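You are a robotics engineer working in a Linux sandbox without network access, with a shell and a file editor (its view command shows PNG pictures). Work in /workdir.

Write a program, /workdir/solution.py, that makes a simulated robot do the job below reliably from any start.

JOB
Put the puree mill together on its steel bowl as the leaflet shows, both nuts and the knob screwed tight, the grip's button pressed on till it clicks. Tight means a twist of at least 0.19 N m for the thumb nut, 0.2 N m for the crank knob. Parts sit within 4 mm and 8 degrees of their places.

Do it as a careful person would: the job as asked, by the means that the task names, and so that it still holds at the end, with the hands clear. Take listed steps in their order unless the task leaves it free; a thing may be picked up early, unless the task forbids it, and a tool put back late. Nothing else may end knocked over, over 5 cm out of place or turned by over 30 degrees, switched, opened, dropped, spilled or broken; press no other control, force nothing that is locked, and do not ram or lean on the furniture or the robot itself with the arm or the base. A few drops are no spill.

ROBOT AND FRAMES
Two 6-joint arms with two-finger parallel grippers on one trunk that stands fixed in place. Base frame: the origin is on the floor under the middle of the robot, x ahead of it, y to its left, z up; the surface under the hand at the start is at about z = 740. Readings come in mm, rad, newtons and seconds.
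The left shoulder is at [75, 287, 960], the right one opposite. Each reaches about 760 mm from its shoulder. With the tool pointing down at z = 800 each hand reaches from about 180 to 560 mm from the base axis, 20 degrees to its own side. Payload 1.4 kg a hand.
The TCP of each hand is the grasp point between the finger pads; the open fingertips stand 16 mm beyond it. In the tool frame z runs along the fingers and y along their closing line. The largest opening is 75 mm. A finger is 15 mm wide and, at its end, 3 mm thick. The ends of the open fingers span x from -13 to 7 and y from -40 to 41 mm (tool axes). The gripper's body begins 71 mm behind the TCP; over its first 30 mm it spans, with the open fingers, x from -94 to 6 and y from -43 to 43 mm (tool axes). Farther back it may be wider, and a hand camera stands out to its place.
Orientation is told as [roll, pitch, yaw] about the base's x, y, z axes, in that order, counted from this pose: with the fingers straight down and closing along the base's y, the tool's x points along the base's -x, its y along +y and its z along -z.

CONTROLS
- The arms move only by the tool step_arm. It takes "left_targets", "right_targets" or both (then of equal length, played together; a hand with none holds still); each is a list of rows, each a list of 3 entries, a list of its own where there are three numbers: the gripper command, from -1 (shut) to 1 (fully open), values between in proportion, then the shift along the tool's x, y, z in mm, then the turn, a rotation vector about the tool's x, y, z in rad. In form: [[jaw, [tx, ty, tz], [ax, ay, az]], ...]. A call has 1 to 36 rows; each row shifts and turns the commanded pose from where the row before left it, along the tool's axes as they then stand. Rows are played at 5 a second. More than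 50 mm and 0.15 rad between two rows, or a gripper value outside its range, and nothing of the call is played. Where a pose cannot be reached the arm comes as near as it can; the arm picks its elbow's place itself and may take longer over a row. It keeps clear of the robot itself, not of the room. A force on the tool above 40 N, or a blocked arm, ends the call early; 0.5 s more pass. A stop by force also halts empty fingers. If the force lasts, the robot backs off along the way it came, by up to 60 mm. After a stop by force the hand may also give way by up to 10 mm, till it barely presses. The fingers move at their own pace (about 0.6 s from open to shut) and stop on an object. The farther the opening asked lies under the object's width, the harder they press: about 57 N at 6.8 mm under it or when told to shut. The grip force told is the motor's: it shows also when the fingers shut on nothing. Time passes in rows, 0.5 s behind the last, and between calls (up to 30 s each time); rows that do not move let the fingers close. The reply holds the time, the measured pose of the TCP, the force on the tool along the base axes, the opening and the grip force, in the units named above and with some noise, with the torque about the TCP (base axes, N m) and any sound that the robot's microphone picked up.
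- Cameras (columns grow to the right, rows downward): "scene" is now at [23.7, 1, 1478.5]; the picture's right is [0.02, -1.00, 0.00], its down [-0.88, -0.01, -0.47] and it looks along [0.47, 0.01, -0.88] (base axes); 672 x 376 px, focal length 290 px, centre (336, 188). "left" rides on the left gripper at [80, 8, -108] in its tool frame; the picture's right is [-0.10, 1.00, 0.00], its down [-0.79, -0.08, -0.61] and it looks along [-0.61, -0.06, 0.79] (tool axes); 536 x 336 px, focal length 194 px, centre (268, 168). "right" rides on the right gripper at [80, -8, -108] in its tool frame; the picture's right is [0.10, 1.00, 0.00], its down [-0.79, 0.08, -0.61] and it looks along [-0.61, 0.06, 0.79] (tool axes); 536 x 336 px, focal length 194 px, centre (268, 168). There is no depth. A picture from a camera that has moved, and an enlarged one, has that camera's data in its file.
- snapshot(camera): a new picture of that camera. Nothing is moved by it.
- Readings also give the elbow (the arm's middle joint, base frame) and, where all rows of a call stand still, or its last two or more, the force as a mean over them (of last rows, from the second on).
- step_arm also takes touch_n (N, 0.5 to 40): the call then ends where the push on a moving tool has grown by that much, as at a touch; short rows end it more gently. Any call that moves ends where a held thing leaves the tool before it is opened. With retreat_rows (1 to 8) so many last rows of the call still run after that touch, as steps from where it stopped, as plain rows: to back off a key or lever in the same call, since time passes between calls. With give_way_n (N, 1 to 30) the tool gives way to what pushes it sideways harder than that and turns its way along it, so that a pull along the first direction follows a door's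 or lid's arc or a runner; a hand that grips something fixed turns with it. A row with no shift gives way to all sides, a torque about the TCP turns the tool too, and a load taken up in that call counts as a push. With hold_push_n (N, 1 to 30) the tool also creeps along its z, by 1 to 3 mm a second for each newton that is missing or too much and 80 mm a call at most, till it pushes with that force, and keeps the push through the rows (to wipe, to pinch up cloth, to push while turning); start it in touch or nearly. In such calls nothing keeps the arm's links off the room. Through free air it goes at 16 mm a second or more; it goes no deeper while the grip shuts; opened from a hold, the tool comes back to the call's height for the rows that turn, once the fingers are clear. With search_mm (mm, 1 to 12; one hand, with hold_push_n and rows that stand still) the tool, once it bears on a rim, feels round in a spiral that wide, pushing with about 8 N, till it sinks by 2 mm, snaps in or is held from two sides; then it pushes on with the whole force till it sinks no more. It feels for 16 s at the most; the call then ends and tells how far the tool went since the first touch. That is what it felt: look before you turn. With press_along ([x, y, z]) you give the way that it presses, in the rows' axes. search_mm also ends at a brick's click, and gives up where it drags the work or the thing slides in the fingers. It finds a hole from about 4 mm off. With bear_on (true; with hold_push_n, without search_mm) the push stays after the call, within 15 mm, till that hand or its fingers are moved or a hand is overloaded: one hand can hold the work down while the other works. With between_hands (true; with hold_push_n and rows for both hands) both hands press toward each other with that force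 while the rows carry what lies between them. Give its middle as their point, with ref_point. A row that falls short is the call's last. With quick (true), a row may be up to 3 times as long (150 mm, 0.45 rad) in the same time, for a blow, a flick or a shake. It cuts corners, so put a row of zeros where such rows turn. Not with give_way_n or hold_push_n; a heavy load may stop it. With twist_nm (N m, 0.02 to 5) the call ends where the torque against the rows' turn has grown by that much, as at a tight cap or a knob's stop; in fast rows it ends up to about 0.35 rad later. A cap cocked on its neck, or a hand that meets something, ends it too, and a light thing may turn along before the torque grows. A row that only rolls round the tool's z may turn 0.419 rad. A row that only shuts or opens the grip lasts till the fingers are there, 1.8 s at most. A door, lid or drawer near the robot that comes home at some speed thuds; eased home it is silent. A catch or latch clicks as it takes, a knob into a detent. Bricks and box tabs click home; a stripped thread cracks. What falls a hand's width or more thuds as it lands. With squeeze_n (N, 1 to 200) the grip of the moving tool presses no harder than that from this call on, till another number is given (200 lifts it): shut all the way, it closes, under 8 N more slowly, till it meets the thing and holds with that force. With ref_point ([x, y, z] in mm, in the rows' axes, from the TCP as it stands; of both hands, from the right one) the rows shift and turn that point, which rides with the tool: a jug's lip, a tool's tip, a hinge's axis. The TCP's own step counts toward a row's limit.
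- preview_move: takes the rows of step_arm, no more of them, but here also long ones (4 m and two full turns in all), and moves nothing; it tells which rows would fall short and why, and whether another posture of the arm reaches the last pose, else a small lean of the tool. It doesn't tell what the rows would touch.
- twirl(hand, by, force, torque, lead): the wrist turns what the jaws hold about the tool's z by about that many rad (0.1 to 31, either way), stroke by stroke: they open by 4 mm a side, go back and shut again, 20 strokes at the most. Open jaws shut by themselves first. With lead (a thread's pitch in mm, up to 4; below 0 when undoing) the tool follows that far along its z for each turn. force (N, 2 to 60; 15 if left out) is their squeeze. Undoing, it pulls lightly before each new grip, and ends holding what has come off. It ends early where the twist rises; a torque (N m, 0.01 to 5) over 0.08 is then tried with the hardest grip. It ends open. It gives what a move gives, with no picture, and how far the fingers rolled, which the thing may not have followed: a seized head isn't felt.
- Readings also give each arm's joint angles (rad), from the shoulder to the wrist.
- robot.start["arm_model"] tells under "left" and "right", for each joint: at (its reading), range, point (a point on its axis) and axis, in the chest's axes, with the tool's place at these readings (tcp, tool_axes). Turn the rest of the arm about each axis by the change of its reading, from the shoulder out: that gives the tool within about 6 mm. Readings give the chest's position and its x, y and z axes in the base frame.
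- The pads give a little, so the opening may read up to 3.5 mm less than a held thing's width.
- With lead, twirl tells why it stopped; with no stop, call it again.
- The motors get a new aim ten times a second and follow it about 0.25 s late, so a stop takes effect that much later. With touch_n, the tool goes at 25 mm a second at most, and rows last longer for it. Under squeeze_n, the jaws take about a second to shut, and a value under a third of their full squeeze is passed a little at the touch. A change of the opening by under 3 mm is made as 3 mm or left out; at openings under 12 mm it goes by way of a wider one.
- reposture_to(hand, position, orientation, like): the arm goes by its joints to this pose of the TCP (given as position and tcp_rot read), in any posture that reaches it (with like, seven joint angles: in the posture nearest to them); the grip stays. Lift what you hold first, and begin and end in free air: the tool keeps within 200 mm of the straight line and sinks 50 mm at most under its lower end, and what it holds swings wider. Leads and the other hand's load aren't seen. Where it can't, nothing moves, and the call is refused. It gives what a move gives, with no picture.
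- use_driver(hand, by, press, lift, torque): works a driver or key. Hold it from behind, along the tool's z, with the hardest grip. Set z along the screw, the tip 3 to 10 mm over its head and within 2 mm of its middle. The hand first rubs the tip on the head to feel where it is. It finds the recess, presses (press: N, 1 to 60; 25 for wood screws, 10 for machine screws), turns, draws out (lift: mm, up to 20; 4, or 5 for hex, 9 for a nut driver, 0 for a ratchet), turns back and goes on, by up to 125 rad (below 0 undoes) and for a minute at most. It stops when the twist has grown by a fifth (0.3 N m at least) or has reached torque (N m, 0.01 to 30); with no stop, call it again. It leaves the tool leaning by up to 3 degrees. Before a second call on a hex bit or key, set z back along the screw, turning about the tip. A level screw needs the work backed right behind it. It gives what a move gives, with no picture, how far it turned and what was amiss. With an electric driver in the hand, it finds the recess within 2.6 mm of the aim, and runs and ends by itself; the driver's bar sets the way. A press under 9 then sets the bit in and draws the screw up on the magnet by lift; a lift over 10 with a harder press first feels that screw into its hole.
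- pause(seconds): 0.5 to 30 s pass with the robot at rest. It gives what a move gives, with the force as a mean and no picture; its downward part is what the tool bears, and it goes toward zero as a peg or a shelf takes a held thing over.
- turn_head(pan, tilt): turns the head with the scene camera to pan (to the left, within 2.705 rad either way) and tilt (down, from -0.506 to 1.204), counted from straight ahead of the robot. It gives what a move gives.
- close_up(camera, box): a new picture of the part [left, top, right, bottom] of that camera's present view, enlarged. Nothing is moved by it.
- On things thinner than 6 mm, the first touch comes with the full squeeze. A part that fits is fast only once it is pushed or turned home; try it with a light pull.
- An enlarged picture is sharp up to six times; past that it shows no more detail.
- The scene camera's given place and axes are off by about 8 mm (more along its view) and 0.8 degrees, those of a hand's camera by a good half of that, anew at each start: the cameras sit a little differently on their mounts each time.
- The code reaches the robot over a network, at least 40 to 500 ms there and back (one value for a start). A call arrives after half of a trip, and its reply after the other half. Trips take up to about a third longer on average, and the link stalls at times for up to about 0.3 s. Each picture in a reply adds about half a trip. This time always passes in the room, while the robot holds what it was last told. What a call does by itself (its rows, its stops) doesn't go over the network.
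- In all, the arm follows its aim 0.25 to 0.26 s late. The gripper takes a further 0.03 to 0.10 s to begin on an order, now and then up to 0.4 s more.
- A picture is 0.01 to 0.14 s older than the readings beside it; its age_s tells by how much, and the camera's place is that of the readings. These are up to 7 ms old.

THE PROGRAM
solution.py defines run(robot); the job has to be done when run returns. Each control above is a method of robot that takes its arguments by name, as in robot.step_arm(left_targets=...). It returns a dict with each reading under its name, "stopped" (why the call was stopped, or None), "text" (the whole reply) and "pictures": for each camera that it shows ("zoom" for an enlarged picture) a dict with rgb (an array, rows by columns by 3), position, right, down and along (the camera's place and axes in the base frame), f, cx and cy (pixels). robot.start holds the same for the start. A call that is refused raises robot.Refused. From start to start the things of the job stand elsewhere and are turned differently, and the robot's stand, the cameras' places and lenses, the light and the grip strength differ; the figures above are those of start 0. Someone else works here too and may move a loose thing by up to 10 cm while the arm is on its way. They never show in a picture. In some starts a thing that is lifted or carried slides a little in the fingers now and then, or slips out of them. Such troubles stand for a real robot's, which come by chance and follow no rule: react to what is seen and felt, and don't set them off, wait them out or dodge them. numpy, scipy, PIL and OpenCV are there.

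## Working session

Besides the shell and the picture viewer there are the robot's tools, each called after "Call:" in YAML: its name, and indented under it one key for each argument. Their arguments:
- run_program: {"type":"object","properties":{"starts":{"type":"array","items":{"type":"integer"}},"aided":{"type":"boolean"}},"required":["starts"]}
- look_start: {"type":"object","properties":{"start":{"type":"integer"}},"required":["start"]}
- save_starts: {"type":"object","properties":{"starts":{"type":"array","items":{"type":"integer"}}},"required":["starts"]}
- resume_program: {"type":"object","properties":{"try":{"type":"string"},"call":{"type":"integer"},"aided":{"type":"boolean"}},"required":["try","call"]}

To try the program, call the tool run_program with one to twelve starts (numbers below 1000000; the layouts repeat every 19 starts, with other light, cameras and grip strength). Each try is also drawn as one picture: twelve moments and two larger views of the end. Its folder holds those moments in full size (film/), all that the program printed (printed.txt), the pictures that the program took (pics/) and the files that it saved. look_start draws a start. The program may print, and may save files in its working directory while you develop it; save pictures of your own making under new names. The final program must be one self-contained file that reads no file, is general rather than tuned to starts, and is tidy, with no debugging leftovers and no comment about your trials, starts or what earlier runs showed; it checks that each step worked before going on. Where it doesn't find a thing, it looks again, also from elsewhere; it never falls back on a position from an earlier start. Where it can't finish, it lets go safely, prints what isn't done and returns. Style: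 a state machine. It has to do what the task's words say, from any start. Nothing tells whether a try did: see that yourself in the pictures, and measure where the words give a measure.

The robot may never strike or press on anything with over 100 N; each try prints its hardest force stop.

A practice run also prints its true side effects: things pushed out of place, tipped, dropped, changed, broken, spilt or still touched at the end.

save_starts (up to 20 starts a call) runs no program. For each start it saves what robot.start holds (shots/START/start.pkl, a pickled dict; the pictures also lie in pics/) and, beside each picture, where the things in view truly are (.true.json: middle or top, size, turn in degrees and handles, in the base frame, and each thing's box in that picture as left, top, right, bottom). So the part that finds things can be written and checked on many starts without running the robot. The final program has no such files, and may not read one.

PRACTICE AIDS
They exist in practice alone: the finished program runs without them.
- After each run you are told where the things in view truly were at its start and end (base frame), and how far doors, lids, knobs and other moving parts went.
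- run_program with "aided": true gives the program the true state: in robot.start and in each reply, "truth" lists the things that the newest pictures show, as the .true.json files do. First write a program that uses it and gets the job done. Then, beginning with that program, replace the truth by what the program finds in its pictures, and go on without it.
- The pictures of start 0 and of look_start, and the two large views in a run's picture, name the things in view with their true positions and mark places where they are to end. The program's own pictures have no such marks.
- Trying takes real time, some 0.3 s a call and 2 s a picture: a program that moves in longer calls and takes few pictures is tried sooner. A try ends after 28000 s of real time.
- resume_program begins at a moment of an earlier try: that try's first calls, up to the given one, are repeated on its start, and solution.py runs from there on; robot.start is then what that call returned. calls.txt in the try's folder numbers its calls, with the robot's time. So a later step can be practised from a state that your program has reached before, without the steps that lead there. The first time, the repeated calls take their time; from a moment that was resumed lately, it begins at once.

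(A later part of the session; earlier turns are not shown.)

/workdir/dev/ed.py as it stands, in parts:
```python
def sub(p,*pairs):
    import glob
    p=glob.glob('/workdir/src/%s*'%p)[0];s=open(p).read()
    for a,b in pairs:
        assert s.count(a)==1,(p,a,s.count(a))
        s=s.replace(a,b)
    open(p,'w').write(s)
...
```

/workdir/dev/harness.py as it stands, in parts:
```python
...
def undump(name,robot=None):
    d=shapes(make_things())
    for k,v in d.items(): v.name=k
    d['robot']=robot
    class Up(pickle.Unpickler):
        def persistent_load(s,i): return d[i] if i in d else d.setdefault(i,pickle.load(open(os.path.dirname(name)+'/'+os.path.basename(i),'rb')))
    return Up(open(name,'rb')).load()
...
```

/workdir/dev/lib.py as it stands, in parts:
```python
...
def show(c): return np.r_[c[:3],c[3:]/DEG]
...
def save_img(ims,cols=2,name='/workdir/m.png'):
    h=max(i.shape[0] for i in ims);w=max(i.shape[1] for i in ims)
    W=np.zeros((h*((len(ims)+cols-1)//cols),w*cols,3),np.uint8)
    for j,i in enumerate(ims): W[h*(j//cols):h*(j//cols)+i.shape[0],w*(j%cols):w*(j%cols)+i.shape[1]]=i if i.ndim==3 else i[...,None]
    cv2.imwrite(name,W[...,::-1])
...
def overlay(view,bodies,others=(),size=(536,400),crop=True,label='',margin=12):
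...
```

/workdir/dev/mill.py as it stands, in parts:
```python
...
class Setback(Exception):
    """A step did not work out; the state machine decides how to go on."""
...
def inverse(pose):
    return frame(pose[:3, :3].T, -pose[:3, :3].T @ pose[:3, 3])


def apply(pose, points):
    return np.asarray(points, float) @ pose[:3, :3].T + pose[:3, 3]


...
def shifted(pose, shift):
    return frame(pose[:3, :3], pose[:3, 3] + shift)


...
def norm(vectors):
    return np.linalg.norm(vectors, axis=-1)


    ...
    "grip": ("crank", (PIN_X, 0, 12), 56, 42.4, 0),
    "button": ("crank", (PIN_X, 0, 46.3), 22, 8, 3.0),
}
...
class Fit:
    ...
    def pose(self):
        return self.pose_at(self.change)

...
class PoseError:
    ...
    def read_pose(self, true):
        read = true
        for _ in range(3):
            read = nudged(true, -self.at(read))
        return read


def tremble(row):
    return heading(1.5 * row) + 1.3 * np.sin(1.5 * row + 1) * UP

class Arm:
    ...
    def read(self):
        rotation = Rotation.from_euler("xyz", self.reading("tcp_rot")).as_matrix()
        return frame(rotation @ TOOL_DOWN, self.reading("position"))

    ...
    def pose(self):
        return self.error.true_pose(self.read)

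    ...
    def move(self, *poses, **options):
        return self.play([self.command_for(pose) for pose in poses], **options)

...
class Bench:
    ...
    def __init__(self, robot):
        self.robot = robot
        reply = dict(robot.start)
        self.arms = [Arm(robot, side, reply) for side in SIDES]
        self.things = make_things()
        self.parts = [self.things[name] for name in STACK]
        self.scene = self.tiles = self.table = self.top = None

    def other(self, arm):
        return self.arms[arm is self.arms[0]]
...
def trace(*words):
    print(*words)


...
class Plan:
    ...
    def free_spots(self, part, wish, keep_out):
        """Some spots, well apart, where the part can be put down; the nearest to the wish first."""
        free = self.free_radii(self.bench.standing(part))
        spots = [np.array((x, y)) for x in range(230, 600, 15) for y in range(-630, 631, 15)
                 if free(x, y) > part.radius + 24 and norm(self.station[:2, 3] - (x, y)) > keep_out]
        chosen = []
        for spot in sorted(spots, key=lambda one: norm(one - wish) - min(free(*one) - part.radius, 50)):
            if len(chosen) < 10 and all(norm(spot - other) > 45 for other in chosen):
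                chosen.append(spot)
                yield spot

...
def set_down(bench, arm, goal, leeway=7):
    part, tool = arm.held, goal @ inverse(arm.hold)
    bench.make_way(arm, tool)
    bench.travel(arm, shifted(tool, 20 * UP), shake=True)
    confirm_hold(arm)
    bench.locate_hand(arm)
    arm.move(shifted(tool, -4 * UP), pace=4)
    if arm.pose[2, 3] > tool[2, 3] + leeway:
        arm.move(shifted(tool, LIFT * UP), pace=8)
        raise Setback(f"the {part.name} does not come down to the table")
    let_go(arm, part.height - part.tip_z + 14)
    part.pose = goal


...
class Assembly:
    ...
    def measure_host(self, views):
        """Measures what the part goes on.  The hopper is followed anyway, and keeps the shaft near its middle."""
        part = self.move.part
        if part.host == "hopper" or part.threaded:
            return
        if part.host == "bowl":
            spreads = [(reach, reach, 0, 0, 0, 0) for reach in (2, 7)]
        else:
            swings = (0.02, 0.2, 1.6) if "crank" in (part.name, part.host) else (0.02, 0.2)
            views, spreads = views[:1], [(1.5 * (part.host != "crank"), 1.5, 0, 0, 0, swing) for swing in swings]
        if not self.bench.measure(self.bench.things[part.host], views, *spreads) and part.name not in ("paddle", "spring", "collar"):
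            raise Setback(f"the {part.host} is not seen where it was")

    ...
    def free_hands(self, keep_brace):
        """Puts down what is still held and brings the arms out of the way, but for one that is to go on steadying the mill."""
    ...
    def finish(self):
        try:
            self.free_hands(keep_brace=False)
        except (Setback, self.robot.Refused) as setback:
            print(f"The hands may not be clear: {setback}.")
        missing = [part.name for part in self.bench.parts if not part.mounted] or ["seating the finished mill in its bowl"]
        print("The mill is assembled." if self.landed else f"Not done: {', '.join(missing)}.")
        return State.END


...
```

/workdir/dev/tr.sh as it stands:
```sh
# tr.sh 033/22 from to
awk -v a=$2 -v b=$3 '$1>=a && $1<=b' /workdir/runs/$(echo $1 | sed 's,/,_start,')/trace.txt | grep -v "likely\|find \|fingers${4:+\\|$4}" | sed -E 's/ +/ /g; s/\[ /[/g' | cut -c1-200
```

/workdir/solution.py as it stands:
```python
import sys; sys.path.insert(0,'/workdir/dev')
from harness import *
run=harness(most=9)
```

```bash
cd /workdir; cat dev/lib.py; cat dev/mock.py; cat dev/mocks.sh
```

```text
import glob,sys,types,pickle,time,os,json
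_src=''.join(open(f).read() for f in sorted(glob.glob('/workdir/src/*.py')))
open('/workdir/dev/_mill_%d.py'%os.getpid(),'w').write(_src); os.replace('/workdir/dev/_mill_%d.py'%os.getpid(),'/workdir/dev/mill.py')
sys.dont_write_bytecode=True
import mill
from mill import *
from base import Log
np.set_printoptions(precision=2,suppress=True,linewidth=200)
def show(c): return np.r_[c[:3],c[3:]/DEG]
def load(run):
    d=glob.glob('/workdir/runs/%03d_*'%int(run))[0]
    return pickle.load(open(d+'/log.pkl','rb'))
def save_img(ims,cols=2,name='/workdir/m.png'):
    h=max(i.shape[0] for i in ims);w=max(i.shape[1] for i in ims)
    W=np.zeros((h*((len(ims)+cols-1)//cols),w*cols,3),np.uint8)
    for j,i in enumerate(ims): W[h*(j//cols):h*(j//cols)+i.shape[0],w*(j%cols):w*(j%cols)+i.shape[1]]=i if i.ndim==3 else i[...,None]
    cv2.imwrite(name,W[...,::-1])
I4=np.eye(4)
def bright(rgb,gain=1.25,gamma=.75): return np.clip(255*(rgb/255.*gain)**gamma,0,255).astype(np.uint8)
def overlay(view,bodies,others=(),size=(536,400),crop=True,label='',margin=12):
    t=EdgeTrack(view,bodies,others)
    px=view.project(t.points)
    lo,hi=(px.min(0)-margin,px.max(0)+margin) if crop and len(px) else (np.zeros(2),view.size-1.)
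    s=np.min(np.array(size)/(hi-lo)); o=(lo+hi)/2-np.array(size)/2/s
    im=cv2.warpAffine(bright(view.rgb),np.array([[s,0,-o[0]*s],[0,s,-o[1]*s]]),size,flags=cv2.INTER_CUBIC)
    for p in np.round((px-o)*s).astype(int):
        if 0<=p[0]<size[0] and 0<=p[1]<size[1]: im[p[1],p[0]:p[0]+2]=(255,0,255) if im[p[1],p[0],0]<im[p[1],p[0],1]+30. else (0,255,255)
    cv2.putText(im,str(label),(3,12),0,.45,(255,255,0))
    return im
def plane(v,o,ex,ey,xr,yr,s,step=10,gain=1.25,gamma=.75):
    X,Y=np.meshgrid(np.arange(xr[0],xr[1],1/s),np.arange(yr[1],yr[0],-1/s))
    uv=v.project(np.array(o)+X[...,None]*ex+Y[...,None]*ey).astype(np.float32)
    im=bright(cv2.remap(v.rgb,uv[...,0],uv[...,1],cv2.INTER_CUBIC),gain,gamma)
    ov=im.copy()
    for x in range(int(np.ceil(xr[0]/step))*step,int(xr[1]),step):
        u=int(round((x-xr[0])*s)); cv2.line(ov,(u,0),(u,im.shape[0]),(0,0,255),1); cv2.putText(im,str(x),(u+1,10),0,.35,(255,255,0))
    for y in range(int(np.ceil(yr[0]/step))*step,int(yr[1]),step):
        u=int(round((yr[1]-y)*s)); cv2.line(ov,(0,u),(im.shape[1],u),(0,0,255),1); cv2.putText(im,str(y),(0,u-1),0,.35,(255,255,0))
    return cv2.addWeighted(im,.8,ov,.2,0)
def side(v,o,xr,yr,s,step=5,**k):
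    o=np.array(o,float);return plane(v,o,unit(np.cross(o-v.pose[:3,3],UP)),UP,xr,yr,s,step,**k)
from lib import *
class MockRobot:
    class Refused(Exception): pass
    def __init__(s,start):
        s.start=start;s.r={k:v for k,v in start.items() if k not in('pictures','truth')};s.r.update(text='',stopped=None,heard='click');s.n=0;s.calls=0
        s.T={h:frame(Rotation.from_euler('xyz',start[h+'_tcp_rot']).as_matrix()@TOOL_DOWN,start[h+'_position']) for h in SIDES}
    def out(s):
        s.calls+=1
        for h,T in s.T.items(): s.r[h+'_position']=T[:3,3].copy();s.r[h+'_tcp_rot']=Rotation.from_matrix(T[:3,:3]@TOOL_DOWN).as_euler('xyz')
        return dict(s.r)
    def step_arm(s,**k):
        for h in SIDES:
            rows=k.get(h+'_targets',[])
            assert len(rows)<=36
            for j,t,a in rows:
                assert norm(np.array(t))<=50*(3 if k.get('quick') else 1) and norm(np.array(a))<=.15*(3 if k.get('quick') else 1)
                s.T[h]=s.T[h]@frame(turn(a),t);s.r[h+'_gripper_width']=max(12,(j+1)*37.5);s.r['time']+=.2;s.r[h+'_wrist_torque']=[0,0,.6 if j==-1 else .1];WATCH(s,h)
        s.n+='twist_nm' in k;s.r['stopped']='twist' if 'twist_nm' in k and s.n%10==0 else None
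        s.r['time']=round(s.r['time']+.7,1)
        return s.out()
    def __getattr__(s,n): return lambda **k:s.out()
CUR={}
def WATCH(s,h):
    A=CUR.get('A')
    if not A or not A.move or not os.environ.get('GAP'): return
    L,R=[a.balls(a.error.true_pose(s.T[a.side]),max(s.r[a.side+'_gripper_width'],a.brace or 28)) for a in A.bench.arms];g=gap_between(L,R);import inspect
    if g>=6: return
    k=A.move.part.name[:4]+'.'+h[0]+'.'+'/'.join([f.function for f in inspect.stack()[3:] if f.function not in('move','shake_to','run','<module>','set_jaws')][::-1][:2])
    if g<CUR['gaps'].get(k,8): CUR['gaps'][k]=round(float(g))
class FakeFit:
    def __init__(s,shapes,guess,views,spread,others=()): s.pose=s.guess=guess;s.change=np.zeros(6);s.score=.7;s.seen=300
fake=types.SimpleNamespace(matched=([1],[1]),pose=I4)
mill.Fit=FakeFit;Arm.look=lambda *a:fake;mill.close_up=lambda *a,**k:fake;Arm.grips=lambda *a:True;mill.trace=lambda *a:0
Bench.picture_scene=Bench.survey=lambda s:None
_wd=mill.work_down
def wd(b,arm,seat): _wd(b,arm,seat);arm.move(seat@inverse(arm.hold));return True
mill.work_down=wd;mill.RAISED=0
def make(s):
    m=MockRobot(pickle.load(open('/workdir/shots/0/start.pkl','rb')));A=Assembly(m);b=A.bench
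    poses,b.top,arms=pickle.load(open(f'/workdir/dev/lay{s}.pkl','rb'))
    for n,p in poses.items(): b.things[n].pose=p if p is not None else upright(412,-78)
    for a,x in zip(b.arms,arms): a.mount,a.error.samples,a.error.weights=x;a.move(tool_pose((260,400*SIDES[a.side],1000)))
    return A
out=[]
def say(t):
    if 'in place' not in t and 'tightened' not in t and 'click' not in t and 'assembled' not in t: out.append(t[:70])
mill.print=say;Assembly.MOST_SETBACKS=1
_nt=Plan.next_transfer
def nt(p):
    m,mount=_nt(p);k=m.arm.kinematics;lean=round(-k.to_polar(m.part.pose@m.grasp)[5]/DEG)
    if not mount or m.cost>LIM: out.append(f"{m.arm.side[0].upper()}:{m.part.name.replace('left ','l').replace('right ','r')}{'' if mount else '>'+'%d,%d'%tuple(m.goal[:2,3])}"+(f"(c{m.cost:.0f} l{lean} r{k.roll(m.part.pose@m.grasp):.1f},{k.roll(m.goal@m.grasp):.1f})" if m.cost>LIM else ''))
    return m,mount
Plan.next_transfer=nt;LIM=float(os.environ.get('LIM',7))
if __name__=='__main__':
    for s in map(int,sys.argv[1:]):
        out.clear();CUR.clear();A=make(s);CUR.update(A=A,gaps={});t=time.time();A.run(State.CHOOSE)
        print(s,f'cpu{time.time()-t:.0f} t{A.robot.r["time"]:.0f}',A.plan and A.plan.station[:2,3],*out,CUR['gaps'] or '',flush=True)
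cd /workdir/dev; export GAP=1; python3 mock.py 20 21 22 23 24 25 26 27 28 29 > a.txt 2>&1 & python3 mock.py 30 31 32 33 34 35 36 37 38 > b.txt 2>&1; wait; cat a.txt b.txt | sed -E 's/ [LR]:[a-z]+>[-0-9,]+( |$)/. /g; s/ [LR]:[a-z]+>[-0-9,]+( |$)/. /g; s/ cpu[0-9]+//' | tr -d "'"
```

```bash
cd /workdir; for r in runs/05[23]_*; do echo $r; awk '/== ALIGN/{s=$6} /== INSERT/{s=""} /measure crank/{ if (s=="grip"||s=="button") print s, $0}' $r/trace.txt | cut -c1-230; done
```

```text
runs/052_start101
grip 938 1655 measure crank True [(0.51, 212)] [ 1.96  0.53 -0.02  0.    0.01  0.42] [328.83 -29.17 881.24] 105.5 T[324.0, -5.0] z[878.0, 935.0] yaw102.0 tilt2
button 965 1710 measure crank True [(0.39, 155), (0.18, 156)] [ 1.03  0.28 -0.01  0.    0.02  0.57] [329.63 -28.84 881.08] 105.7 T[325.0, -4.0] z[878.0, 935.0] yaw101.0 tilt2
runs/052_start110
grip 857 1548 measure crank True [(0.37, 221), (0.37, 221)] [-0.28 -0.03 -0.    0.01 -0.07 -1.9 ] [324.16 -79.68 881.06] 93.4 T[327.0, -53.0] z[878.0, 935.0] yaw93.0 tilt2
button 885 1607 measure crank True [(0.1, 167), (0.12, 172)] [ 0.08  0.   -0.   -0.    0.03  0.61] [324.11 -79.3  880.94] 93.6 T[327.0, -53.0] z[878.0, 935.0] yaw93.0 tilt2
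runs/052_start112
runs/052_start117
grip 1182 2122 measure crank True [(0.63, 189)] [-0.07 -0.02  0.    0.   -0.06 -2.62] [340.02 -36.68 880.19] 102.3 T[328.0, -13.0] z[878.0, 934.0] yaw103.0 tilt2
button 1218 2192 measure crank True [(0.18, 141), (0.48, 118)] [ 0.13  0.03 -0.   -0.    0.01  0.51] [340.02 -36.28 880.44] 102.7 T[328.0, -13.0] z[878.0, 934.0] yaw103.0 tilt2
runs/053_start118
grip 944 1899 measure crank True [(0.57, 197)] [-0.26 -0.07  0.    0.   -0.12 -3.12] [326.52 -26.78 881.57] 101.6 T[324.0, -1.0] z[878.0, 935.0] yaw100.0 tilt2
button 972 1958 measure crank True [(0.08, 162), (0.08, 162)] [ 0.14  0.03 -0.    0.    0.03  0.78] [326.62 -26.7  882.04] 102.0 T[324.0, -1.0] z[878.0, 935.0] yaw100.0 tilt2
runs/053_start119
grip 779 1399 measure crank True [(0.76, 191)] [ 0.57 -0.18 -0.    0.    0.03 -1.73] [325.19  42.43 879.77] -108.8 T[318.0, 18.0] z[878.0, 933.0] yaw-108.0 tilt1
button 808 1448 measure crank True [(0.14, 203), (0.06, 254)] [ 1.72 -0.6  -0.    0.03  0.08 -1.67] [325.32  42.51 881.47] -110.8 T[316.0, 18.0] z[878.0, 936.0] yaw-107.0 tilt3
runs/053_start122
grip 909 1708 measure crank True [(0.64, 174)] [ 0.23  0.03  0.    0.01 -0.1  -2.75] [327.44 -77.92 881.64] 94.1 T[328.0, -53.0] z[878.0, 935.0] yaw94.0 tilt2
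button 938 1766 measure crank True [(0.19, 188), (0.21, 188)] [ 0.22  0.02  0.   -0.    0.01  0.24] [327.35 -77.76 881.49] 94.2 T[328.0, -53.0] z[878.0, 935.0] yaw94.0 tilt2
runs/053_start123
grip 841 1612 measure crank True [(0.64, 192)] [ 0.01  0.   -0.   -0.06 -0.1  -3.32] [333.46 -67.68 881.19] 96.4 T[331.0, -44.0] z[878.0, 935.0] yaw97.0 tilt2
button 868 1668 measure crank True [(0.3, 152), (0.46, 152)] [-0.23 -0.03  0.   -0.03 -0.06 -1.86] [332.02 -67.42 881.24] 94.6 T[332.0, -43.0] z[878.0, 935.0] yaw95.0 tilt2
```

```bash
cd /workdir/dev; cat > t4.py <<'E'
from harness import *
for d,n in [('052_start101',965),('052_start110',885),('052_start117',1218),('053_start118',972),('053_start119',808),('053_start122',938),('053_start123',868),('052_start110',857)]:
    fs=undump(f'/workdir/runs/{d}/ck/f{n:04d}_crank.pkl')
    f=fs[0]
    g=Fit(f.shapes,f.guess,f.views,(0,1.5,0,0,0,0.02),f.others)
    print(d,n,round(g.score,2),g.seen,show(g.change))
E
python3 t4.py
```

```text
052_start101 965 0.39 155 [ 0.   -1.06 -0.   -0.    0.    0.57]
052_start110 885 0.4 125 [ 0.   -0.08  0.   -0.    0.    0.61]
052_start117 1218 0.48 118 [ 0.   -0.13 -0.   -0.    0.    0.51]
053_start118 972 0.33 151 [ 0.   -0.15 -0.   -0.    0.    0.78]
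053_start119 808 0.36 144 [ 0.    1.82  0.   -0.    0.   -1.67]
053_start122 938 0.45 132 [ 0.   -0.22 -0.    0.    0.    0.24]
053_start123 868 0.47 151 [ 0.    0.23 -0.    0.    0.   -1.87]
052_start110 857 0.43 193 [ 0.    0.28 -0.   -0.    0.   -1.9 ]
```

```bash
cd /workdir/dev; cat > t4.py <<'E'
from harness import *
ims=[]
for d,n in [('052_start101',965),('052_start110',885),('053_start118',972),('053_start119',808),('053_start122',938),('053_start123',868)]:
    fs=undump(f'/workdir/runs/{d}/ck/f{n:04d}_crank.pkl')
    f=fs[0]
    g=Fit(f.shapes,f.guess,f.views,(0,1.5,0,0,0,0.02),f.others)
    ims.append(overlay(f.views[0],[(s,g.pose@p) for s,p in g.shapes],g.others,label=f'{d} {g.score:.2f}'))
save_img(ims,3)
E
python3 t4.py
```

```text
(no output)
```

View /workdir/m.png

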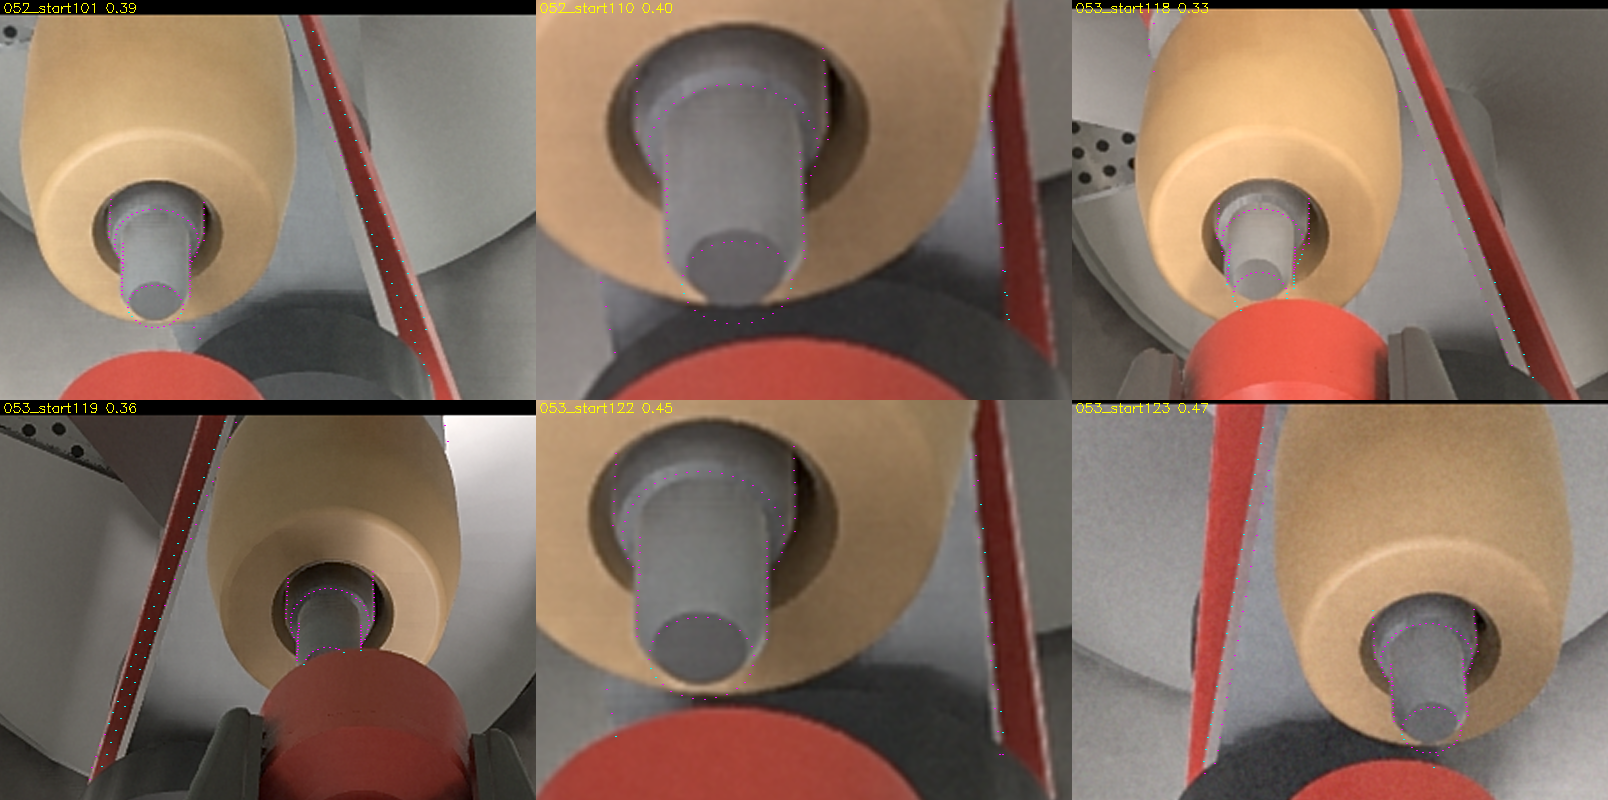

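```bash
cd /workdir/dev; cat > t4.py <<'E'
from harness import *
import re
ims=[]
for d in sorted(glob.glob('/workdir/runs/05[123]_*')):
    s='';L=open(d+'/trace.txt').read().split('\n')
    for i,l in enumerate(L):
        if '== ALIGN' in l: s=l.split()[5]
        if '== INSERT' in l: s=''
        if 'measure crank' in l and s in('grip','button'):
            n=int(l.split()[0])
            f=undump(f'{d}/ck/f{n:04d}_crank.pkl')[0]
            out=[]
            for sx in (0,0.5,1.0):
                g=Fit(f.shapes,f.guess,f.views,(sx,1.5,0,0,0,0.02),f.others)
                out.append(f"{g.score:.2f} {apply(inverse(f.guess)@g.pose,(50,0,54))[:2]-(50,0)}")
            dab=[x for x in L[i:i+25] if ' dab ' in x]
            if dab: v=np.array([float(x) for x in re.findall(r'-?\d+\.\d*',dab[0].split('dab')[1])]);v=f.guess[:3,:3].T@v
            print(d[-12:],s,*out,v if dab else '',sep=' | ')
E
python3 t4.py
```

```text
051_start110 | grip | 0.06 [-0.01  1.43] | 0.06 [0.04 2.27] | 0.06 [0.32 2.26] | 
051_start113 | grip | 0.58 [-0.01 -0.75] | 0.65 [-0.69 -0.59] | 0.65 [-0.71 -0.58] | 
051_start113 | button | 0.47 [-0.    0.54] | 0.58 [-0.73  0.61] | 0.59 [-0.77  0.61] | [-0.54 -0.08  2.64]
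052_start101 | grip | 0.51 [-0.   -1.67] | 0.51 [ 0.08 -1.68] | 0.56 [ 0.55 -1.75] | 
052_start101 | button | 0.39 [-0.   -0.57] | 0.50 [ 0.58 -0.79] | 0.50 [ 0.61 -0.8 ] | [ 1.13 -0.16  1.02]
052_start110 | grip | 0.43 [-0.03 -1.38] | 0.53 [ 0.88 -1.49] | 0.49 [ 0.93 -1.51] | 
052_start110 | button | 0.40 [-0.    0.45] | 0.54 [0.79 0.39] | 0.54 [0.84 0.39] | [ 0.97 -0.01  1.34]
052_start117 | grip | 0.63 [-0.05 -2.22] | 0.69 [ 0.38 -2.2 ] | 0.69 [ 0.39 -2.2 ] | 
052_start117 | button | 0.48 [-0.    0.31] | 0.55 [0.37 0.3 ] | 0.55 [0.39 0.3 ] | [0.73 0.3  1.09]
053_start118 | grip | 0.57 [-0.07 -2.45] | 0.66 [ 0.74 -2.54] | 0.66 [ 0.78 -2.54] | 
053_start118 | button | 0.33 [-0.    0.53] | 0.59 [1.32 0.14] | 0.60 [1.37 0.12] | [1.92 0.1  0.09]
053_start119 | grip | 0.76 [-0.02 -0.91] | 0.79 [ 0.25 -0.84] | 0.80 [ 0.28 -0.83] | 
053_start119 | button | 0.36 [-0.02  0.36] | 0.36 [-0.54  0.18] | 0.26 [2.4  1.26] | [ 1.74 -0.59  1.1 ]
053_start122 | grip | 0.64 [-0.06 -2.64] | 0.64 [-0.06 -2.64] | 0.65 [ 0.65 -2.75] | 
053_start122 | button | 0.45 [-0.   -0.01] | 0.51 [ 0.38 -0.05] | 0.51 [ 0.41 -0.05] | [0.66 0.37 1.  ]
053_start123 | grip | 0.64 [-0.08 -2.91] | 0.75 [ 0.44 -2.92] | 0.75 [ 0.47 -2.92] | 
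053_start123 | button | 0.47 [-0.03 -1.4 ] | 0.48 [ 0.97 -1.2 ] | 0.47 [ 1.15 -1.17] | [0.78 0.23 0.3 ]
```

```bash
cd /workdir/dev; cat ed.py; python3 - <<'E'
from ed import *
sub('90',('[(1.5 * (part.host != "crank"), 1.5, 0, 0, 0, swing) for swing in swings]','[(0.5 if part.host == "crank" else 1.5, 1.5, 0, 0, 0, swing) for swing in swings]'),
('''        try:
            self.free_hands(keep_brace=False)
        except (Setback, self.robot.Refused) as setback:
            print(f"The hands may not be clear: {setback}.")
''','''        for _ in range(3):
            try:
                self.free_hands(keep_brace=False)
                break
            except (Setback, self.robot.Refused) as setback:
                print(f"The hands are not clear yet: {setback}.")
'''))
sub('35',('"button": ("crank", (PIN_X, 0, 46.3), 22, 8, 3.0)','"button": ("crank", (PIN_X, 0, 46.3), 27, 8, 3.0)'))
sub('60',('''        self.scene = self.tiles = self.table = self.top = None
''','''        self.scene = self.tiles = self.table = self.top = None
        self.bad_spots = []
'''))
sub('80',('''        arm.move(shifted(tool, LIFT * UP), pace=8)
        raise Setback(f"the {part.name} does not come down''','''        bench.bad_spots.append(goal[:2, 3])
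        arm.move(shifted(tool, LIFT * UP), pace=8)
        raise Setback(f"the {part.name} does not come down'''))
sub('70',('all(norm(spot - other) > 45 for other in chosen)','all(norm(spot - other) > 45 for other in chosen + self.bench.bad_spots)'))
E
GAP=1 timeout 500 python3 mock.py 20 21 & GAP=1 timeout 500 python3 mock.py 38 26; wait
```

```text
def sub(p,*pairs):
    import glob
    p=glob.glob('/workdir/src/%s*'%p)[0];s=open(p).read()
    for a,b in pairs:
        assert s.count(a)==1,(p,a,s.count(a))
        s=s.replace(a,b)
    open(p,'w').write(s)
def between(p,a,b,new):
    import glob
    p=glob.glob('/workdir/src/%s*'%p)[0];s=open(p).read()
    assert s.count(a)==1,(a,s.count(a));i=s.index(a);j=s.index(b,i+1) if b else len(s)
    open(p,'w').write(s[:i]+new+s[j:])
20 cpu63 t1091 [320. -50.] R:collar>395,-285 L:grip>380,300 L:lnut>380,360 R:rnut>365,-330 R:knob>455,-270 R:paddle>455,-375 {'disc.r.insert/settle': 6, 'padd.r.insert/settle': 5, 'padd.r.insert/wd': 4, 'spri.r.align/travel': 4, 'spri.r.insert/settle': 4, 'spri.r.release/let_go': 3, 'coll.r.fetch/reach': -1, 'knob.r.insert/settle': 3, 'knob.r.insert/wd': 3, 'knob.r.screw/screw_down': -4, 'knob.r.screw/let_go': -4, 'grip.r.brace/take_brace': 2}
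38 cpu64 t1068 [330.  30.] R:spring>395,-300 R:rnut>440,-315 R:knob>290,45 L:knob>365,300 L:bar>305,435 {'padd.r.insert/wd': 6, 'spri.r.insert/wd': 6, 'coll.r.insert/wd': 6, 'knob.l.insert/wd': -3, 'knob.l.screw/screw_down': -3, 'knob.l.screw/let_go': -1}
21 cpu81 t1152 [340.  10.] R:spring>395,-315 L:collar>410,315 L:lnut>350,330 R:rnut>440,-300 R:knob>305,30 L:knob>395,375 R:paddle>425,-210 L:bar>530,420 {'padd.r.insert/wd': 6, 'knob.l.insert/wd': -3, 'knob.l.screw/screw_down': -3, 'knob.l.screw/let_go': -1}
26 cpu84 t1116 [330.  30.] R:button>395,-300 R:spring>410,-345 L:lnut>380,315 R:rnut>380,-255 L:knob>440,360 R:paddle>305,-330 L:bar(c7 l12 r1.6,-1.1) {'padd.r.insert/wd': 6, 'coll.r.insert/wd': 6, 'knob.l.insert/wd': -3, 'knob.l.screw/screw_down': -3, 'knob.l.screw/let_go': -1}
```

Call:
run_program:
  starts: [133,134,135,140]
  aided: true

```text
start 133: the program ran to its end; ended at 1835 s after 845 calls; force stops 0; side effects: none; picture: runs/054_start133/film.png
truly, at the start (base frame, mm): mill bowl middle [409.0, 15.0, 777.0], turned -110.0 degrees; mill hopper middle [498.0, 348.0, 782.0], turned -159.0 degrees; sieve disc middle [540.0, -158.0, 757.0], turned 81.0 degrees; mill paddle middle [549.0, -321.0, 788.0], turned -41.0 degrees; mill spring middle [216.0, -21.0, 747.0], turned 135.0 degrees; thrust collar middle [404.0, -171.0, 743.0], turned 120.0 degrees; cross bar middle [261.0, 206.0, 757.0], turned -125.0 degrees; mill crank middle [310.0, -121.0, 767.0], turned -83.0 degrees; wooden grip middle [220.0, -223.0, 757.0], turned -119.0 degrees; thumb nut middle [387.0, 147.0, 747.0], turned -9.0 degrees; thumb nut middle [514.0, 171.0, 747.0], turned -157.0 degrees; crank knob middle [233.0, -377.0, 747.0], turned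 168.0 degrees; grip button middle [325.0, -198.0, 747.0], turned -38.0 degrees; bar rest middle [261.0, 206.0, 747.0], turned -125.0 degrees
truly, at the end (base frame, mm): mill bowl middle [323.0, 30.0, 777.0], turned -110.0 degrees; mill hopper middle [322.0, 31.0, 842.0], turned 72.0 degrees; sieve disc middle [323.0, 32.0, 820.0], turned 132.0 degrees; mill paddle middle [323.0, 31.0, 854.0], turned -21.0 degrees; mill spring middle [324.0, 31.0, 852.0], turned 153.0 degrees; thrust collar middle [323.0, 31.0, 862.0], turned 175.0 degrees; cross bar middle [323.0, 31.0, 869.0], turned 72.0 degrees; mill crank middle [316.0, 7.0, 905.0], turned -106.0 degrees; wooden grip middle [309.0, -18.0, 906.0], turned -55.0 degrees; thumb nut middle [295.0, -51.0, 879.0], turned 108.0 degrees; thumb nut middle [349.0, 113.0, 879.0], turned -115.0 degrees; crank knob middle [323.0, 31.0, 897.0], turned -49.0 degrees; grip button middle [309.0, -18.0, 930.0], turned 30.0 degrees; bar rest middle [261.0, 206.0, 747.0], turned -125.0 degrees
[416 t1010] The left nut is tightened with 0.37 N m.
[516 t1223] The right nut is tightened with 0.44 N m.
[745 t1607] The knob is tightened with 0.34 N m.
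[826 t1798] The button clicked.
[845 t1835] The mill is assembled.
end call 845 t1835 mounted 13 cpu 172

start 134: the program ran to its end; ended at 1834 s after 867 calls; force stops 0; side effects: none; picture: runs/054_start134/film.png
truly, at the start (base frame, mm): mill bowl middle [510.0, 14.0, 777.0], turned 91.0 degrees; mill hopper middle [484.0, 294.0, 782.0], turned 96.0 degrees; sieve disc middle [542.0, -210.0, 757.0], turned -74.0 degrees; mill paddle middle [451.0, -372.0, 788.0], turned -28.0 degrees; mill spring middle [362.0, -202.0, 747.0], turned -149.0 degrees; thrust collar middle [307.0, -12.0, 743.0], turned 173.0 degrees; cross bar middle [350.0, 163.0, 757.0], turned -93.0 degrees; mill crank middle [479.0, 157.0, 767.0], turned 175.0 degrees; wooden grip middle [340.0, -86.0, 757.0], turned -17.0 degrees; thumb nut middle [402.0, 40.0, 747.0], turned 179.0 degrees; thumb nut middle [611.0, -75.0, 747.0], turned 29.0 degrees; crank knob middle [272.0, -175.0, 747.0], turned -84.0 degrees; grip button middle [470.0, -98.0, 747.0], turned 159.0 degrees; bar rest middle [350.0, 163.0, 747.0], turned -93.0 degrees
truly, at the end (base frame, mm): mill bowl middle [307.0, -55.0, 777.0], turned 83.0 degrees; mill hopper middle [306.0, -55.0, 842.0], turned 101.0 degrees; sieve disc middle [305.0, -56.0, 820.0], turned 23.0 degrees; mill paddle middle [305.0, -56.0, 854.0], turned -175.0 degrees; mill spring middle [304.0, -55.0, 852.0], turned -126.0 degrees; thrust collar middle [304.0, -55.0, 862.0], turned 126.0 degrees; cross bar middle [306.0, -56.0, 869.0], turned -79.0 degrees; mill crank middle [301.0, -32.0, 905.0], turned 100.0 degrees; wooden grip middle [297.0, -6.0, 907.0], turned -56.0 degrees; thumb nut middle [289.0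, 29.0, 879.0], turned -144.0 degrees; thumb nut middle [323.0, -139.0, 879.0], turned 106.0 degrees; crank knob middle [305.0, -56.0, 897.0], turned 123.0 degrees; grip button middle [297.0, -6.0, 931.0], turned 139.0 degrees
[109 t271] Setback: the bowl is not seen where it was.
[449 t1071] The left nut is tightened with 0.31 N m.
[544 t1266] The right nut is tightened with 0.37 N m.
[787 t1670] The knob is tightened with 0.36 N m.
[849 t1802] The button clicked.
[867 t1833] The mill is assembled.
end call 867 t1833 mounted 13 cpu 384

start 135: the program ran to its end; ended at 1722 s after 892 calls; force stops 0; side effects: none; picture: runs/054_start135/film.png
truly, at the start (base frame, mm): mill bowl middle [451.0, -72.0, 777.0], turned -70.0 degrees; mill hopper middle [509.0, 217.0, 782.0], turned 170.0 degrees; sieve disc middle [534.0, -304.0, 757.0], turned 75.0 degrees; mill paddle middle [421.0, -471.0, 788.0], turned 45.0 degrees; mill spring middle [337.0, -20.0, 747.0], turned 112.0 degrees; thrust collar middle [357.0, 52.0, 743.0], turned -100.0 degrees; cross bar middle [308.0, 194.0, 757.0], turned -110.0 degrees; mill crank middle [306.0, -228.0, 767.0], turned -24.0 degrees; wooden grip middle [271.0, -338.0, 757.0], turned 176.0 degrees; thumb nut middle [300.0, -131.0, 747.0], turned -29.0 degrees; thumb nut middle [586.0, -4.0, 747.0], turned 179.0 degrees; crank knob middle [397.0, -252.0, 747.0], turned 175.0 degrees; grip button middle [289.0, -282.0, 747.0], turned -48.0 degrees; bar rest middle [308.0, 194.0, 747.0], turned -110.0 degrees
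truly, at the end (base frame, mm): mill bowl middle [331.0, 14.0, 777.0], turned -61.0 degrees; mill hopper middle [330.0, 15.0, 842.0], turned 71.0 degrees; sieve disc middle [331.0, 15.0, 820.0], turned 141.0 degrees; mill paddle middle [331.0, 15.0, 854.0], turned -24.0 degrees; mill spring middle [332.0, 15.0, 851.0], turned 62.0 degrees; thrust collar middle [331.0, 15.0, 862.0], turned -91.0 degrees; cross bar middle [331.0, 15.0, 869.0], turned 71.0 degrees; mill crank middle [323.0, -8.0, 905.0], turned -110.0 degrees; wooden grip middle [315.0, -32.0, 907.0], turned -61.0 degrees; thumb nut middle [302.0, -67.0, 879.0], turned 33.0 degrees; thumb nut middle [358.0, 96.0, 879.0], turned -70.0 degrees; crank knob middle [331.0, 15.0, 897.0], turned -97.0 degrees; grip button middle [314.0, -32.0, 931.0], turned -19.0 degrees
[464 t994] The left nut is tightened with 0.38 N m.
[560 t1180] The right nut is tightened with 0.32 N m.
[779 t1504] The knob is tightened with 0.32 N m.
[831 t1606] Setback: the crank is not seen where it was.
[873 t1687] The button clicked.
[892 t1722] The mill is assembled.
end call 892 t1722 mounted 13 cpu 211

start 140: the program ran to its end; ended at 1111 s after 504 calls; force stops 0; side effects: mill hopper is still touched; picture: runs/054_start140/film.png
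truly, at the start (base frame, mm): mill bowl middle [483.0, -13.0, 777.0], turned 169.0 degrees; mill hopper middle [451.0, 195.0, 782.0], turned 97.0 degrees; sieve disc middle [458.0, -195.0, 757.0], turned -110.0 degrees; mill paddle middle [222.0, -382.0, 788.0], turned 73.0 degrees; mill spring middle [274.0, -93.0, 747.0], turned 5.0 degrees; thrust collar middle [374.0, -398.0, 743.0], turned -38.0 degrees; cross bar middle [260.0, 219.0, 757.0], turned -116.0 degrees; mill crank middle [217.0, -196.0, 767.0], turned 105.0 degrees; wooden grip middle [459.0, -316.0, 757.0], turned -112.0 degrees; thumb nut middle [208.0, 89.0, 747.0], turned 60.0 degrees; thumb nut middle [331.0, -112.0, 747.0], turned 125.0 degrees; crank knob middle [277.0, -275.0, 747.0], turned 39.0 degrees; grip button middle [356.0, 20.0, 747.0], turned 153.0 degrees; bar rest middle [260.0, 219.0, 747.0], turned -116.0 degrees; leaflet middle [705.0, 27.0, 873.0], turned -91.0 degrees
truly, at the end (base frame, mm): mill bowl middle [321.0, 22.0, 777.0], turned -176.0 degrees; mill hopper middle [320.0, 21.0, 845.0], turned 73.0 degrees; sieve disc middle [321.0, 22.0, 824.0], turned -49.0 degrees; mill paddle middle [321.0, 21.0, 857.0], turned -18.0 degrees; mill spring middle [322.0, 22.0, 855.0], turned 13.0 degrees; thrust collar middle [374.0, -398.0, 743.0], turned -38.0 degrees; cross bar middle [260.0, 219.0, 757.0], turned -116.0 degrees; mill crank middle [217.0, -196.0, 767.0], turned 105.0 degrees; wooden grip middle [459.0, -316.0, 757.0], turned -112.0 degrees; thumb nut middle [382.0, 312.0, 747.0], turned 158.0 degrees; thumb nut middle [381.0, -254.0, 747.0], turned 103.0 degrees; crank knob middle [442.0, 360.0, 747.0], turned 127.0 degrees; grip button middle [397.0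, -298.0, 747.0], turned 73.0 degrees; bar rest middle [260.0, 219.0, 747.0], turned -116.0 degrees; leaflet middle [705.0, 27.0, 873.0], turned -91.0 degrees
[308 t733] Setback: the spring is not on the mill.
[322 t753] Setback: the spring is nowhere to be seen.
[348 t813] Setback: the spring is not seen where it was.
[375 t861] Setback: the spring is not seen where it was.
[389 t880] Setback: the spring is nowhere to be seen.
[418 t949] Setback: the spring is not seen where it was.
[449 t1009] Setback: the spring is not seen where it was.
[463 t1029] Setback: the spring is nowhere to be seen.
[490 t1091] Setback: the spring is not seen where it was.
[504 t1111] Setback: the spring is nowhere to be seen.
end call 504 t1111 mounted 4 cpu 198
```

```bash
cd /workdir; sh dev/tr.sh 054/140 285 350 | cut -c1-220
```

```text
285 693 look right 44 [-0.5 1.81 -1.99 -0.15 -0.29 0.18]
285 693 stuck 4.3
285 693 grips right True 18 17.8 59.4
286 697 == ALIGN right spring
287 701 grips right True 18 17.8 58.8
288 701 look right 30 [-1.22 -0.69 1.79 -0.11 0.13 0.04]
289 701 measure hopper True [(0.75, 623)] [-1.48 -1.14 3.3 -0.01 0.29 0.12] [326.51 23.54 803.39] 73.9 T[327.0, 22.0] z[798.0, 892.0] yaw74.0 tilt3
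289 701 raised 6.7 [0.11 3.79 2.99]
289 701 grips left True 30 29.6 59.3
289 701 look right 30 [0. 0. 0. 0. 0. 0.]
290 701 look left 75 [-0.05 0.28 0.01 0.04 -0.06 0.22]
292 701 hold spring True [(0.44, 391), (0.45, 391)] [0.83 0.65 -1. 3.96 -1.11 0.04] [327.47 18.02 919.83] 14.5 T[329.0, 19.0] z[917.0, 935.0] yaw15.0 tilt8
292 701 measure paddle True [(0.52, 300)] [-0.09 1.25 0.06 0.01 0.05 -0.93] [327.97 23.97 809.72] -16.3 T[329.0, 22.0] z[806.0, 908.0] yaw-18.0 tilt3
292 701 == INSERT right spring
294 709 look right 29 [0.98 1. -2.21 -0.01 -0.26 -0.02]
294 709 settle [1.08 1.09 -2.01 0. -0. -0. ]
296 715 look right 31 [0.22 -0.23 1.28 0.01 0.23 -0.04]
296 715 settle [0.71 -0.21 1.24 0. 0. -0. ]
297 719 down 39.7 40.3
298 722 down 28.3 28.3
299 725 down -1.7 1.4
300 729 down -3 0.7
300 729 grips right True 18 17.8 58.7
300 729 == RELEASE right spring
303 733 == CHECK right spring
304 733 look right NOMATCH [0. 0. 0. 0. 0. 0.]
305 733 measure hopper True [(0.78, 707)] [0.91 1.22 -0.44 -0.08 0.03 0.01] [327.41 24.76 802.95] 74.0 T[327.0, 22.0] z[798.0, 892.0] yaw74.0 tilt3
305 733 raised 6.1 [-0.23 3.36 2.54]
305 733 grips left True 30 29.6 59.9
305 733 look right NOMATCH [0. 0. 0. 0. 0. 0.]
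306 733 look left 66 [-0.75 -0.14 -0.04 -0.07 -0.19 -0.03]
307 733 measure spring False [(0.0, 0), (0.0, 0)] [0. 0. 0. 0. 0. 0.] [328.61 23.39 847.03] -16.2 T[329.0, 23.0] z[847.0, 863.0] yaw14.0 tilt3
307 733 look left 66 [0. 0. 0. 0. 0. 0.]
308 733 measure spring False [(0.0, 0), (0.0, 0)] [0. 0. 0. 0. 0. 0.] [328.61 23.39 847.03] -16.2 T[329.0, 23.0] z[847.0, 863.0] yaw14.0 tilt3
308 733 ## Setback: the spring is not on the mill.
308 733 == RECOVER
308 733 grips left True 30 29.6 59.9
316 741 == SEARCH
318 747 look right 349 [-1.39 -0.18 1.92 0.17 -0.05 -0.02]
320 750 look right 173 [-1.21 0.24 1.59 -0.01 0.02 0.08]
322 753 look right 38 [-2.98 2.56 0.03 -0.47 -0.1 -0.27]
322 753 ## Setback: the spring is nowhere to be seen.
322 753 == RECOVER
322 753 grips left True 30 29.6 58.9
322 753 grips left True 30 29.6 58.9
334 772 == SEARCH
336 780 look left 305 [-1.28 -0.39 1.67 -0.13 -0.09 0.01]
338 783 look left 143 [-0.78 -1.23 1.08 0.07 -0.01 0.03]
338 783 == CHOOSE
338 783 == BRACE right spring
341 798 look left 83 [0.68 -0.73 -1.24 -0.1 -0.17 -0.13]
343 803 look left 124 [-0.42 0.47 0.65 0.23 0.15 0.09]
343 803 settle [-0.28 1.01 0.12 0.01 0. 0. ]
344 805 grips left True 30 29.6 58.9
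344 805 == FETCH right spring 4.8 [333.28 0.02 760.06 -0.75 -0. -0.42 -0. ] [416.8 0.87 864.15 0.42 0. -0.42 -0. ]
347 813 look right 405 [0.62 0.25 0.99 0.38 -0.24 0.14]
348 813 measure spring False [(0.24, 273), (0.24, 273)] [0. 0. 0. 0. 0. 0.] [396.16 -297.63 740. ] 3.0 T[329.0, 25.0] z[849.0, 864.0] yaw14.0 tilt2
348 813 ## Setback: the spring is not seen where it was.
348 813 == RECOVER
348 813 grips left True 30 29.6 58.9
```

```bash
cd /workdir; sh dev/tr.sh 054/135 800 875 | grep -v look | cut -c1-220; sh dev/tr.sh 054/134 100 135 | grep -v -e look -e likely | cut -c1-200; cat dev/fitview.py
```

```text
801 1549 settle [-1.01 0.05 0. -0. 0.01 -0. ]
802 1550 grips right True 24 22.8 59.0
803 1552 == ALIGN right grip
805 1562 grips right True 24 22.8 59.0
807 1562 measure hopper True [(0.68, 663)] [-0.63 4.02 0.1 0.65 0.93 0.1 ] [332.08 16.38 802.85] 70.1 T[330.0, 14.0] z[798.0, 891.0] yaw71.0 tilt2
807 1562 raised 5.4 [0.25 4.16 1.54]
807 1562 grips left True 30 29.5 59.1
808 1562 hold grip True [(0.52, 274)] [-0.13 -0.45 0.77 -0.06 0.17 0. ] [317.58 -38.29 943.85] 116.8 T[317.0, -39.0] z[942.0, 977.0] yaw-58.0 tilt2
808 1562 measure crank True [(0.6, 186)] [-0.39 0.72 0.03 -0.01 0.09 -2.03] [333.62 13.79 880.61] -110.7 T[323.0, -12.0] z[878.0, 935.0] yaw-110.0 tilt2
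808 1562 == INSERT right grip
810 1568 settle [0.76 -0.01 0.16 -0. -0. 0. ]
811 1571 down 35.0 33.4
812 1574 down 21.4 20.6
813 1578 down -3 0.6
813 1578 grips right True 24 22.8 59.0
813 1578 == RELEASE right grip
816 1581 == CHECK right grip
818 1581 measure hopper True [(0.66, 761)] [-0.11 -0.72 -0.08 -0.33 -0.25 0.26] [331.96 15.65 802.77] 70.1 T[330.0, 14.0] z[798.0, 891.0] yaw71.0 tilt2
818 1581 raised 5.1 [0.44 3.69 1.85]
818 1581 grips left True 30 29.5 58.6
819 1581 measure grip True [(0.6, 322)] [0.39 -1.57 1.28 0.25 -0.07 -0. ] [315.98 -35.26 892.07] -110.6 T[315.0, -36.0] z[890.0, 925.0] yaw-61.0 tilt2
819 1581 check grip [0.39 -1.57 1.28] 0.3 -0.0
819 1581 ## The grip is in place.
819 1581 == CHOOSE
819 1581 == BRACE right button
819 1581 grips left True 30 29.5 58.6
819 1581 == FETCH right button 2.6 [225.95 0.08 759.9 0.81 -0. -0.21 0. ] [366.12 0.8 944.87 0.67 0. -0.25 0. ]
823 1590 measure button True [(0.66, 261)] [0.05 -0.03 0. -0. -0. -0. ] [286.75 -281.35 740. ] -9.0 T[289.0, -282.0] z[740.0, 754.0] yaw-48.0 tilt0
825 1596 settle [-1.41 0.38 0.87 0. 0. 0. ]
826 1597 grips right True 17 15.6 59.3
827 1599 == ALIGN right button
828 1606 grips right True 17 15.6 59.3
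830 1606 measure hopper True [(0.67, 727)] [-0.11 -0.12 -0.03 0.02 0.01 -0.16] [331.86 15.53 802.74] 69.7 T[330.0, 14.0] z[798.0, 891.0] yaw71.0 tilt2
830 1606 raised 5.1 [0.4 3.69 1.79]
830 1606 grips left True 30 29.5 59.0
831 1606 hold button True [(0.68, 187)] [-0.02 -0.62 -0.09 -0.96 -0.07 0. ] [316.41 -34.69 949.43] 24.2 T[316.0, -35.0] z[949.0, 963.0] yaw-15.0 tilt2
831 1606 measure crank False [(0.1, 149), (0.1, 179)] [0. 0. 0. 0. 0. 0.] [333.09 13.37 880.52] -111.0 T[324.0, -12.0] z[878.0, 935.0] yaw-109.0 tilt2
831 1606 ## Setback: the crank is not seen where it was.
831 1606 == RECOVER
831 1606 grips left True 30 29.5 59.0
833 1618 grips right True 17 15.6 59.4
846 1628 == SEARCH
846 1628 == CHOOSE
846 1628 == BRACE right button
846 1628 grips left True 30 29.5 59.3
846 1628 == FETCH right button 1.9 [332.82 0. 759.9 -0. -0. -0.21 0. ] [365.79 0.8 944.83 0.67 0.01 -0.25 -0. ]
850 1638 measure button True [(0.72, 261)] [2.14 -1.48 0. -0. -0. -0. ] [397.14 -301.48 740. ] -60.0 T[400.0, -300.0] z[740.0, 754.0] yaw-100.0 tilt0
852 1643 settle [0.21 -0.98 0.32 0. -0. -0. ]
853 1645 grips right True 17 15.5 59.1
854 1646 == ALIGN right button
856 1655 grips right True 17 15.3 58.9
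858 1655 measure hopper True [(0.68, 756)] [0.13 0.52 0.18 -0.04 0.04 -0.22] [331.98 16.05 802.92] 69.8 T[330.0, 14.0] z[798.0, 891.0] yaw71.0 tilt2
858 1655 raised 5.2 [0.63 3.89 1.96]
858 1655 grips left True 30 29.5 58.8
859 1655 hold button True [(0.67, 184)] [-0.08 -1. 0.32 -0.71 0.01 0. ] [316.57 -34.92 950.58] 23.9 T[316.0, -36.0] z[949.0, 964.0] yaw-19.0 tilt2
859 1655 measure crank True [(0.37, 151), (0.37, 151)] [0.18 -0.62 -0.02 0. -0.02 0.42] [333.43 13.32 880.68] -110.6 T[323.0, -12.0] z[878.0, 935.0] yaw-109.0 tilt2
859 1655 == INSERT right button
861 1663 settle [1.1 -0.67 -1.09 -0. -0. 0. ]
863 1667 settle [0.6 -0.53 -0.29 -0. 0. 0. ]
865 1672 dab [0.02 -0.46 8.09]
867 1677 dab [-0.26 0.23 7.81]
869 1681 dab [-0.81 -1.06 1.39]
869 1681 grips right True 17 15.3 59.2
869 1681 == PRESS right button
870 1683 press 6 [-3.8 -4.9 4.4] [-1.26 -0.75 -0.09 -0.01 0. -0. ] None
871 1685 press 11 [-2.9 -4.3 9.1] [-1.69 -1.53 -1.13 -0.01 0. 0. ] None
872 1686 HEARD snap
872 1686 press 16 [-1.8 -2.6 15.4] [-1.16 -2.15 -2.31 -0.01 0.01 -0. ] snap
873 1687 ## The button clicked.
873 1687 == RELEASE right button
103 250 == CHOOSE
103 250 == FETCH left bowl 1.1 [507.75 -0.45 799.65 0.3 0. -0.21 -0. ] [424.37 -0.78 799.65 -0. 0. -0.21 -0. ]
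109 271 measure bowl False [(0.05, 592), (0.07, 565)] [0. 0. 0. 0. 0. 0.] [513.48 13.26 740. ] -9.0 T[542.0, 63.0] z[740.0, 814.0] yaw91.0 tilt0
109 271 ## Setback: the bowl is not seen where it was.
109 271 == RECOVER
118 284 == SEARCH
118 284 == CHOOSE
118 284 == FETCH left bowl 1.2 [509.88 -0.56 799.65 -0.33 0. -0.21 -0. ] [426.41 -1.08 799.65 0.03 0. -0.21 0. ]
125 318 measure bowl True [(0.59, 606)] [-0.2 0.09 0. 0. 0. -0. ] [545.05 62.39 740. ] -6.0 T[542.0, 63.0] z[740.0, 814.0] yaw91.0 tilt0
127 324 settle [2.18 -0.12 1.29 0. -0.01 0. ]
129 329 settle [0.33 0.07 0.96 0. -0. -0. ]
130 331 grips left True 5.5 4.3 53.1
132 340 grips left True 5.5 4.3 53.6
"""fitview.py rundir-prefix name... : overlays of saved fits"""
from harness import *
d=glob.glob('/workdir/runs/'+sys.argv[1].replace('/','_start'))[0];ims=[]
for n in sys.argv[2:]:
    for p in sorted(glob.glob(d+f'/ck/f*{n}*.pkl')):
        f=max(undump(p),key=lambda x:x.score)
        for v in f.views: ims.append(overlay(v,[(s,f.pose@pl) for s,pl in f.shapes],f.others,size=(400,300),label=os.path.basename(p)[1:-4]+' %.2f'%f.score,margin=int(os.environ.get('M',25))))
save_img(ims,min(len(ims),4))
```

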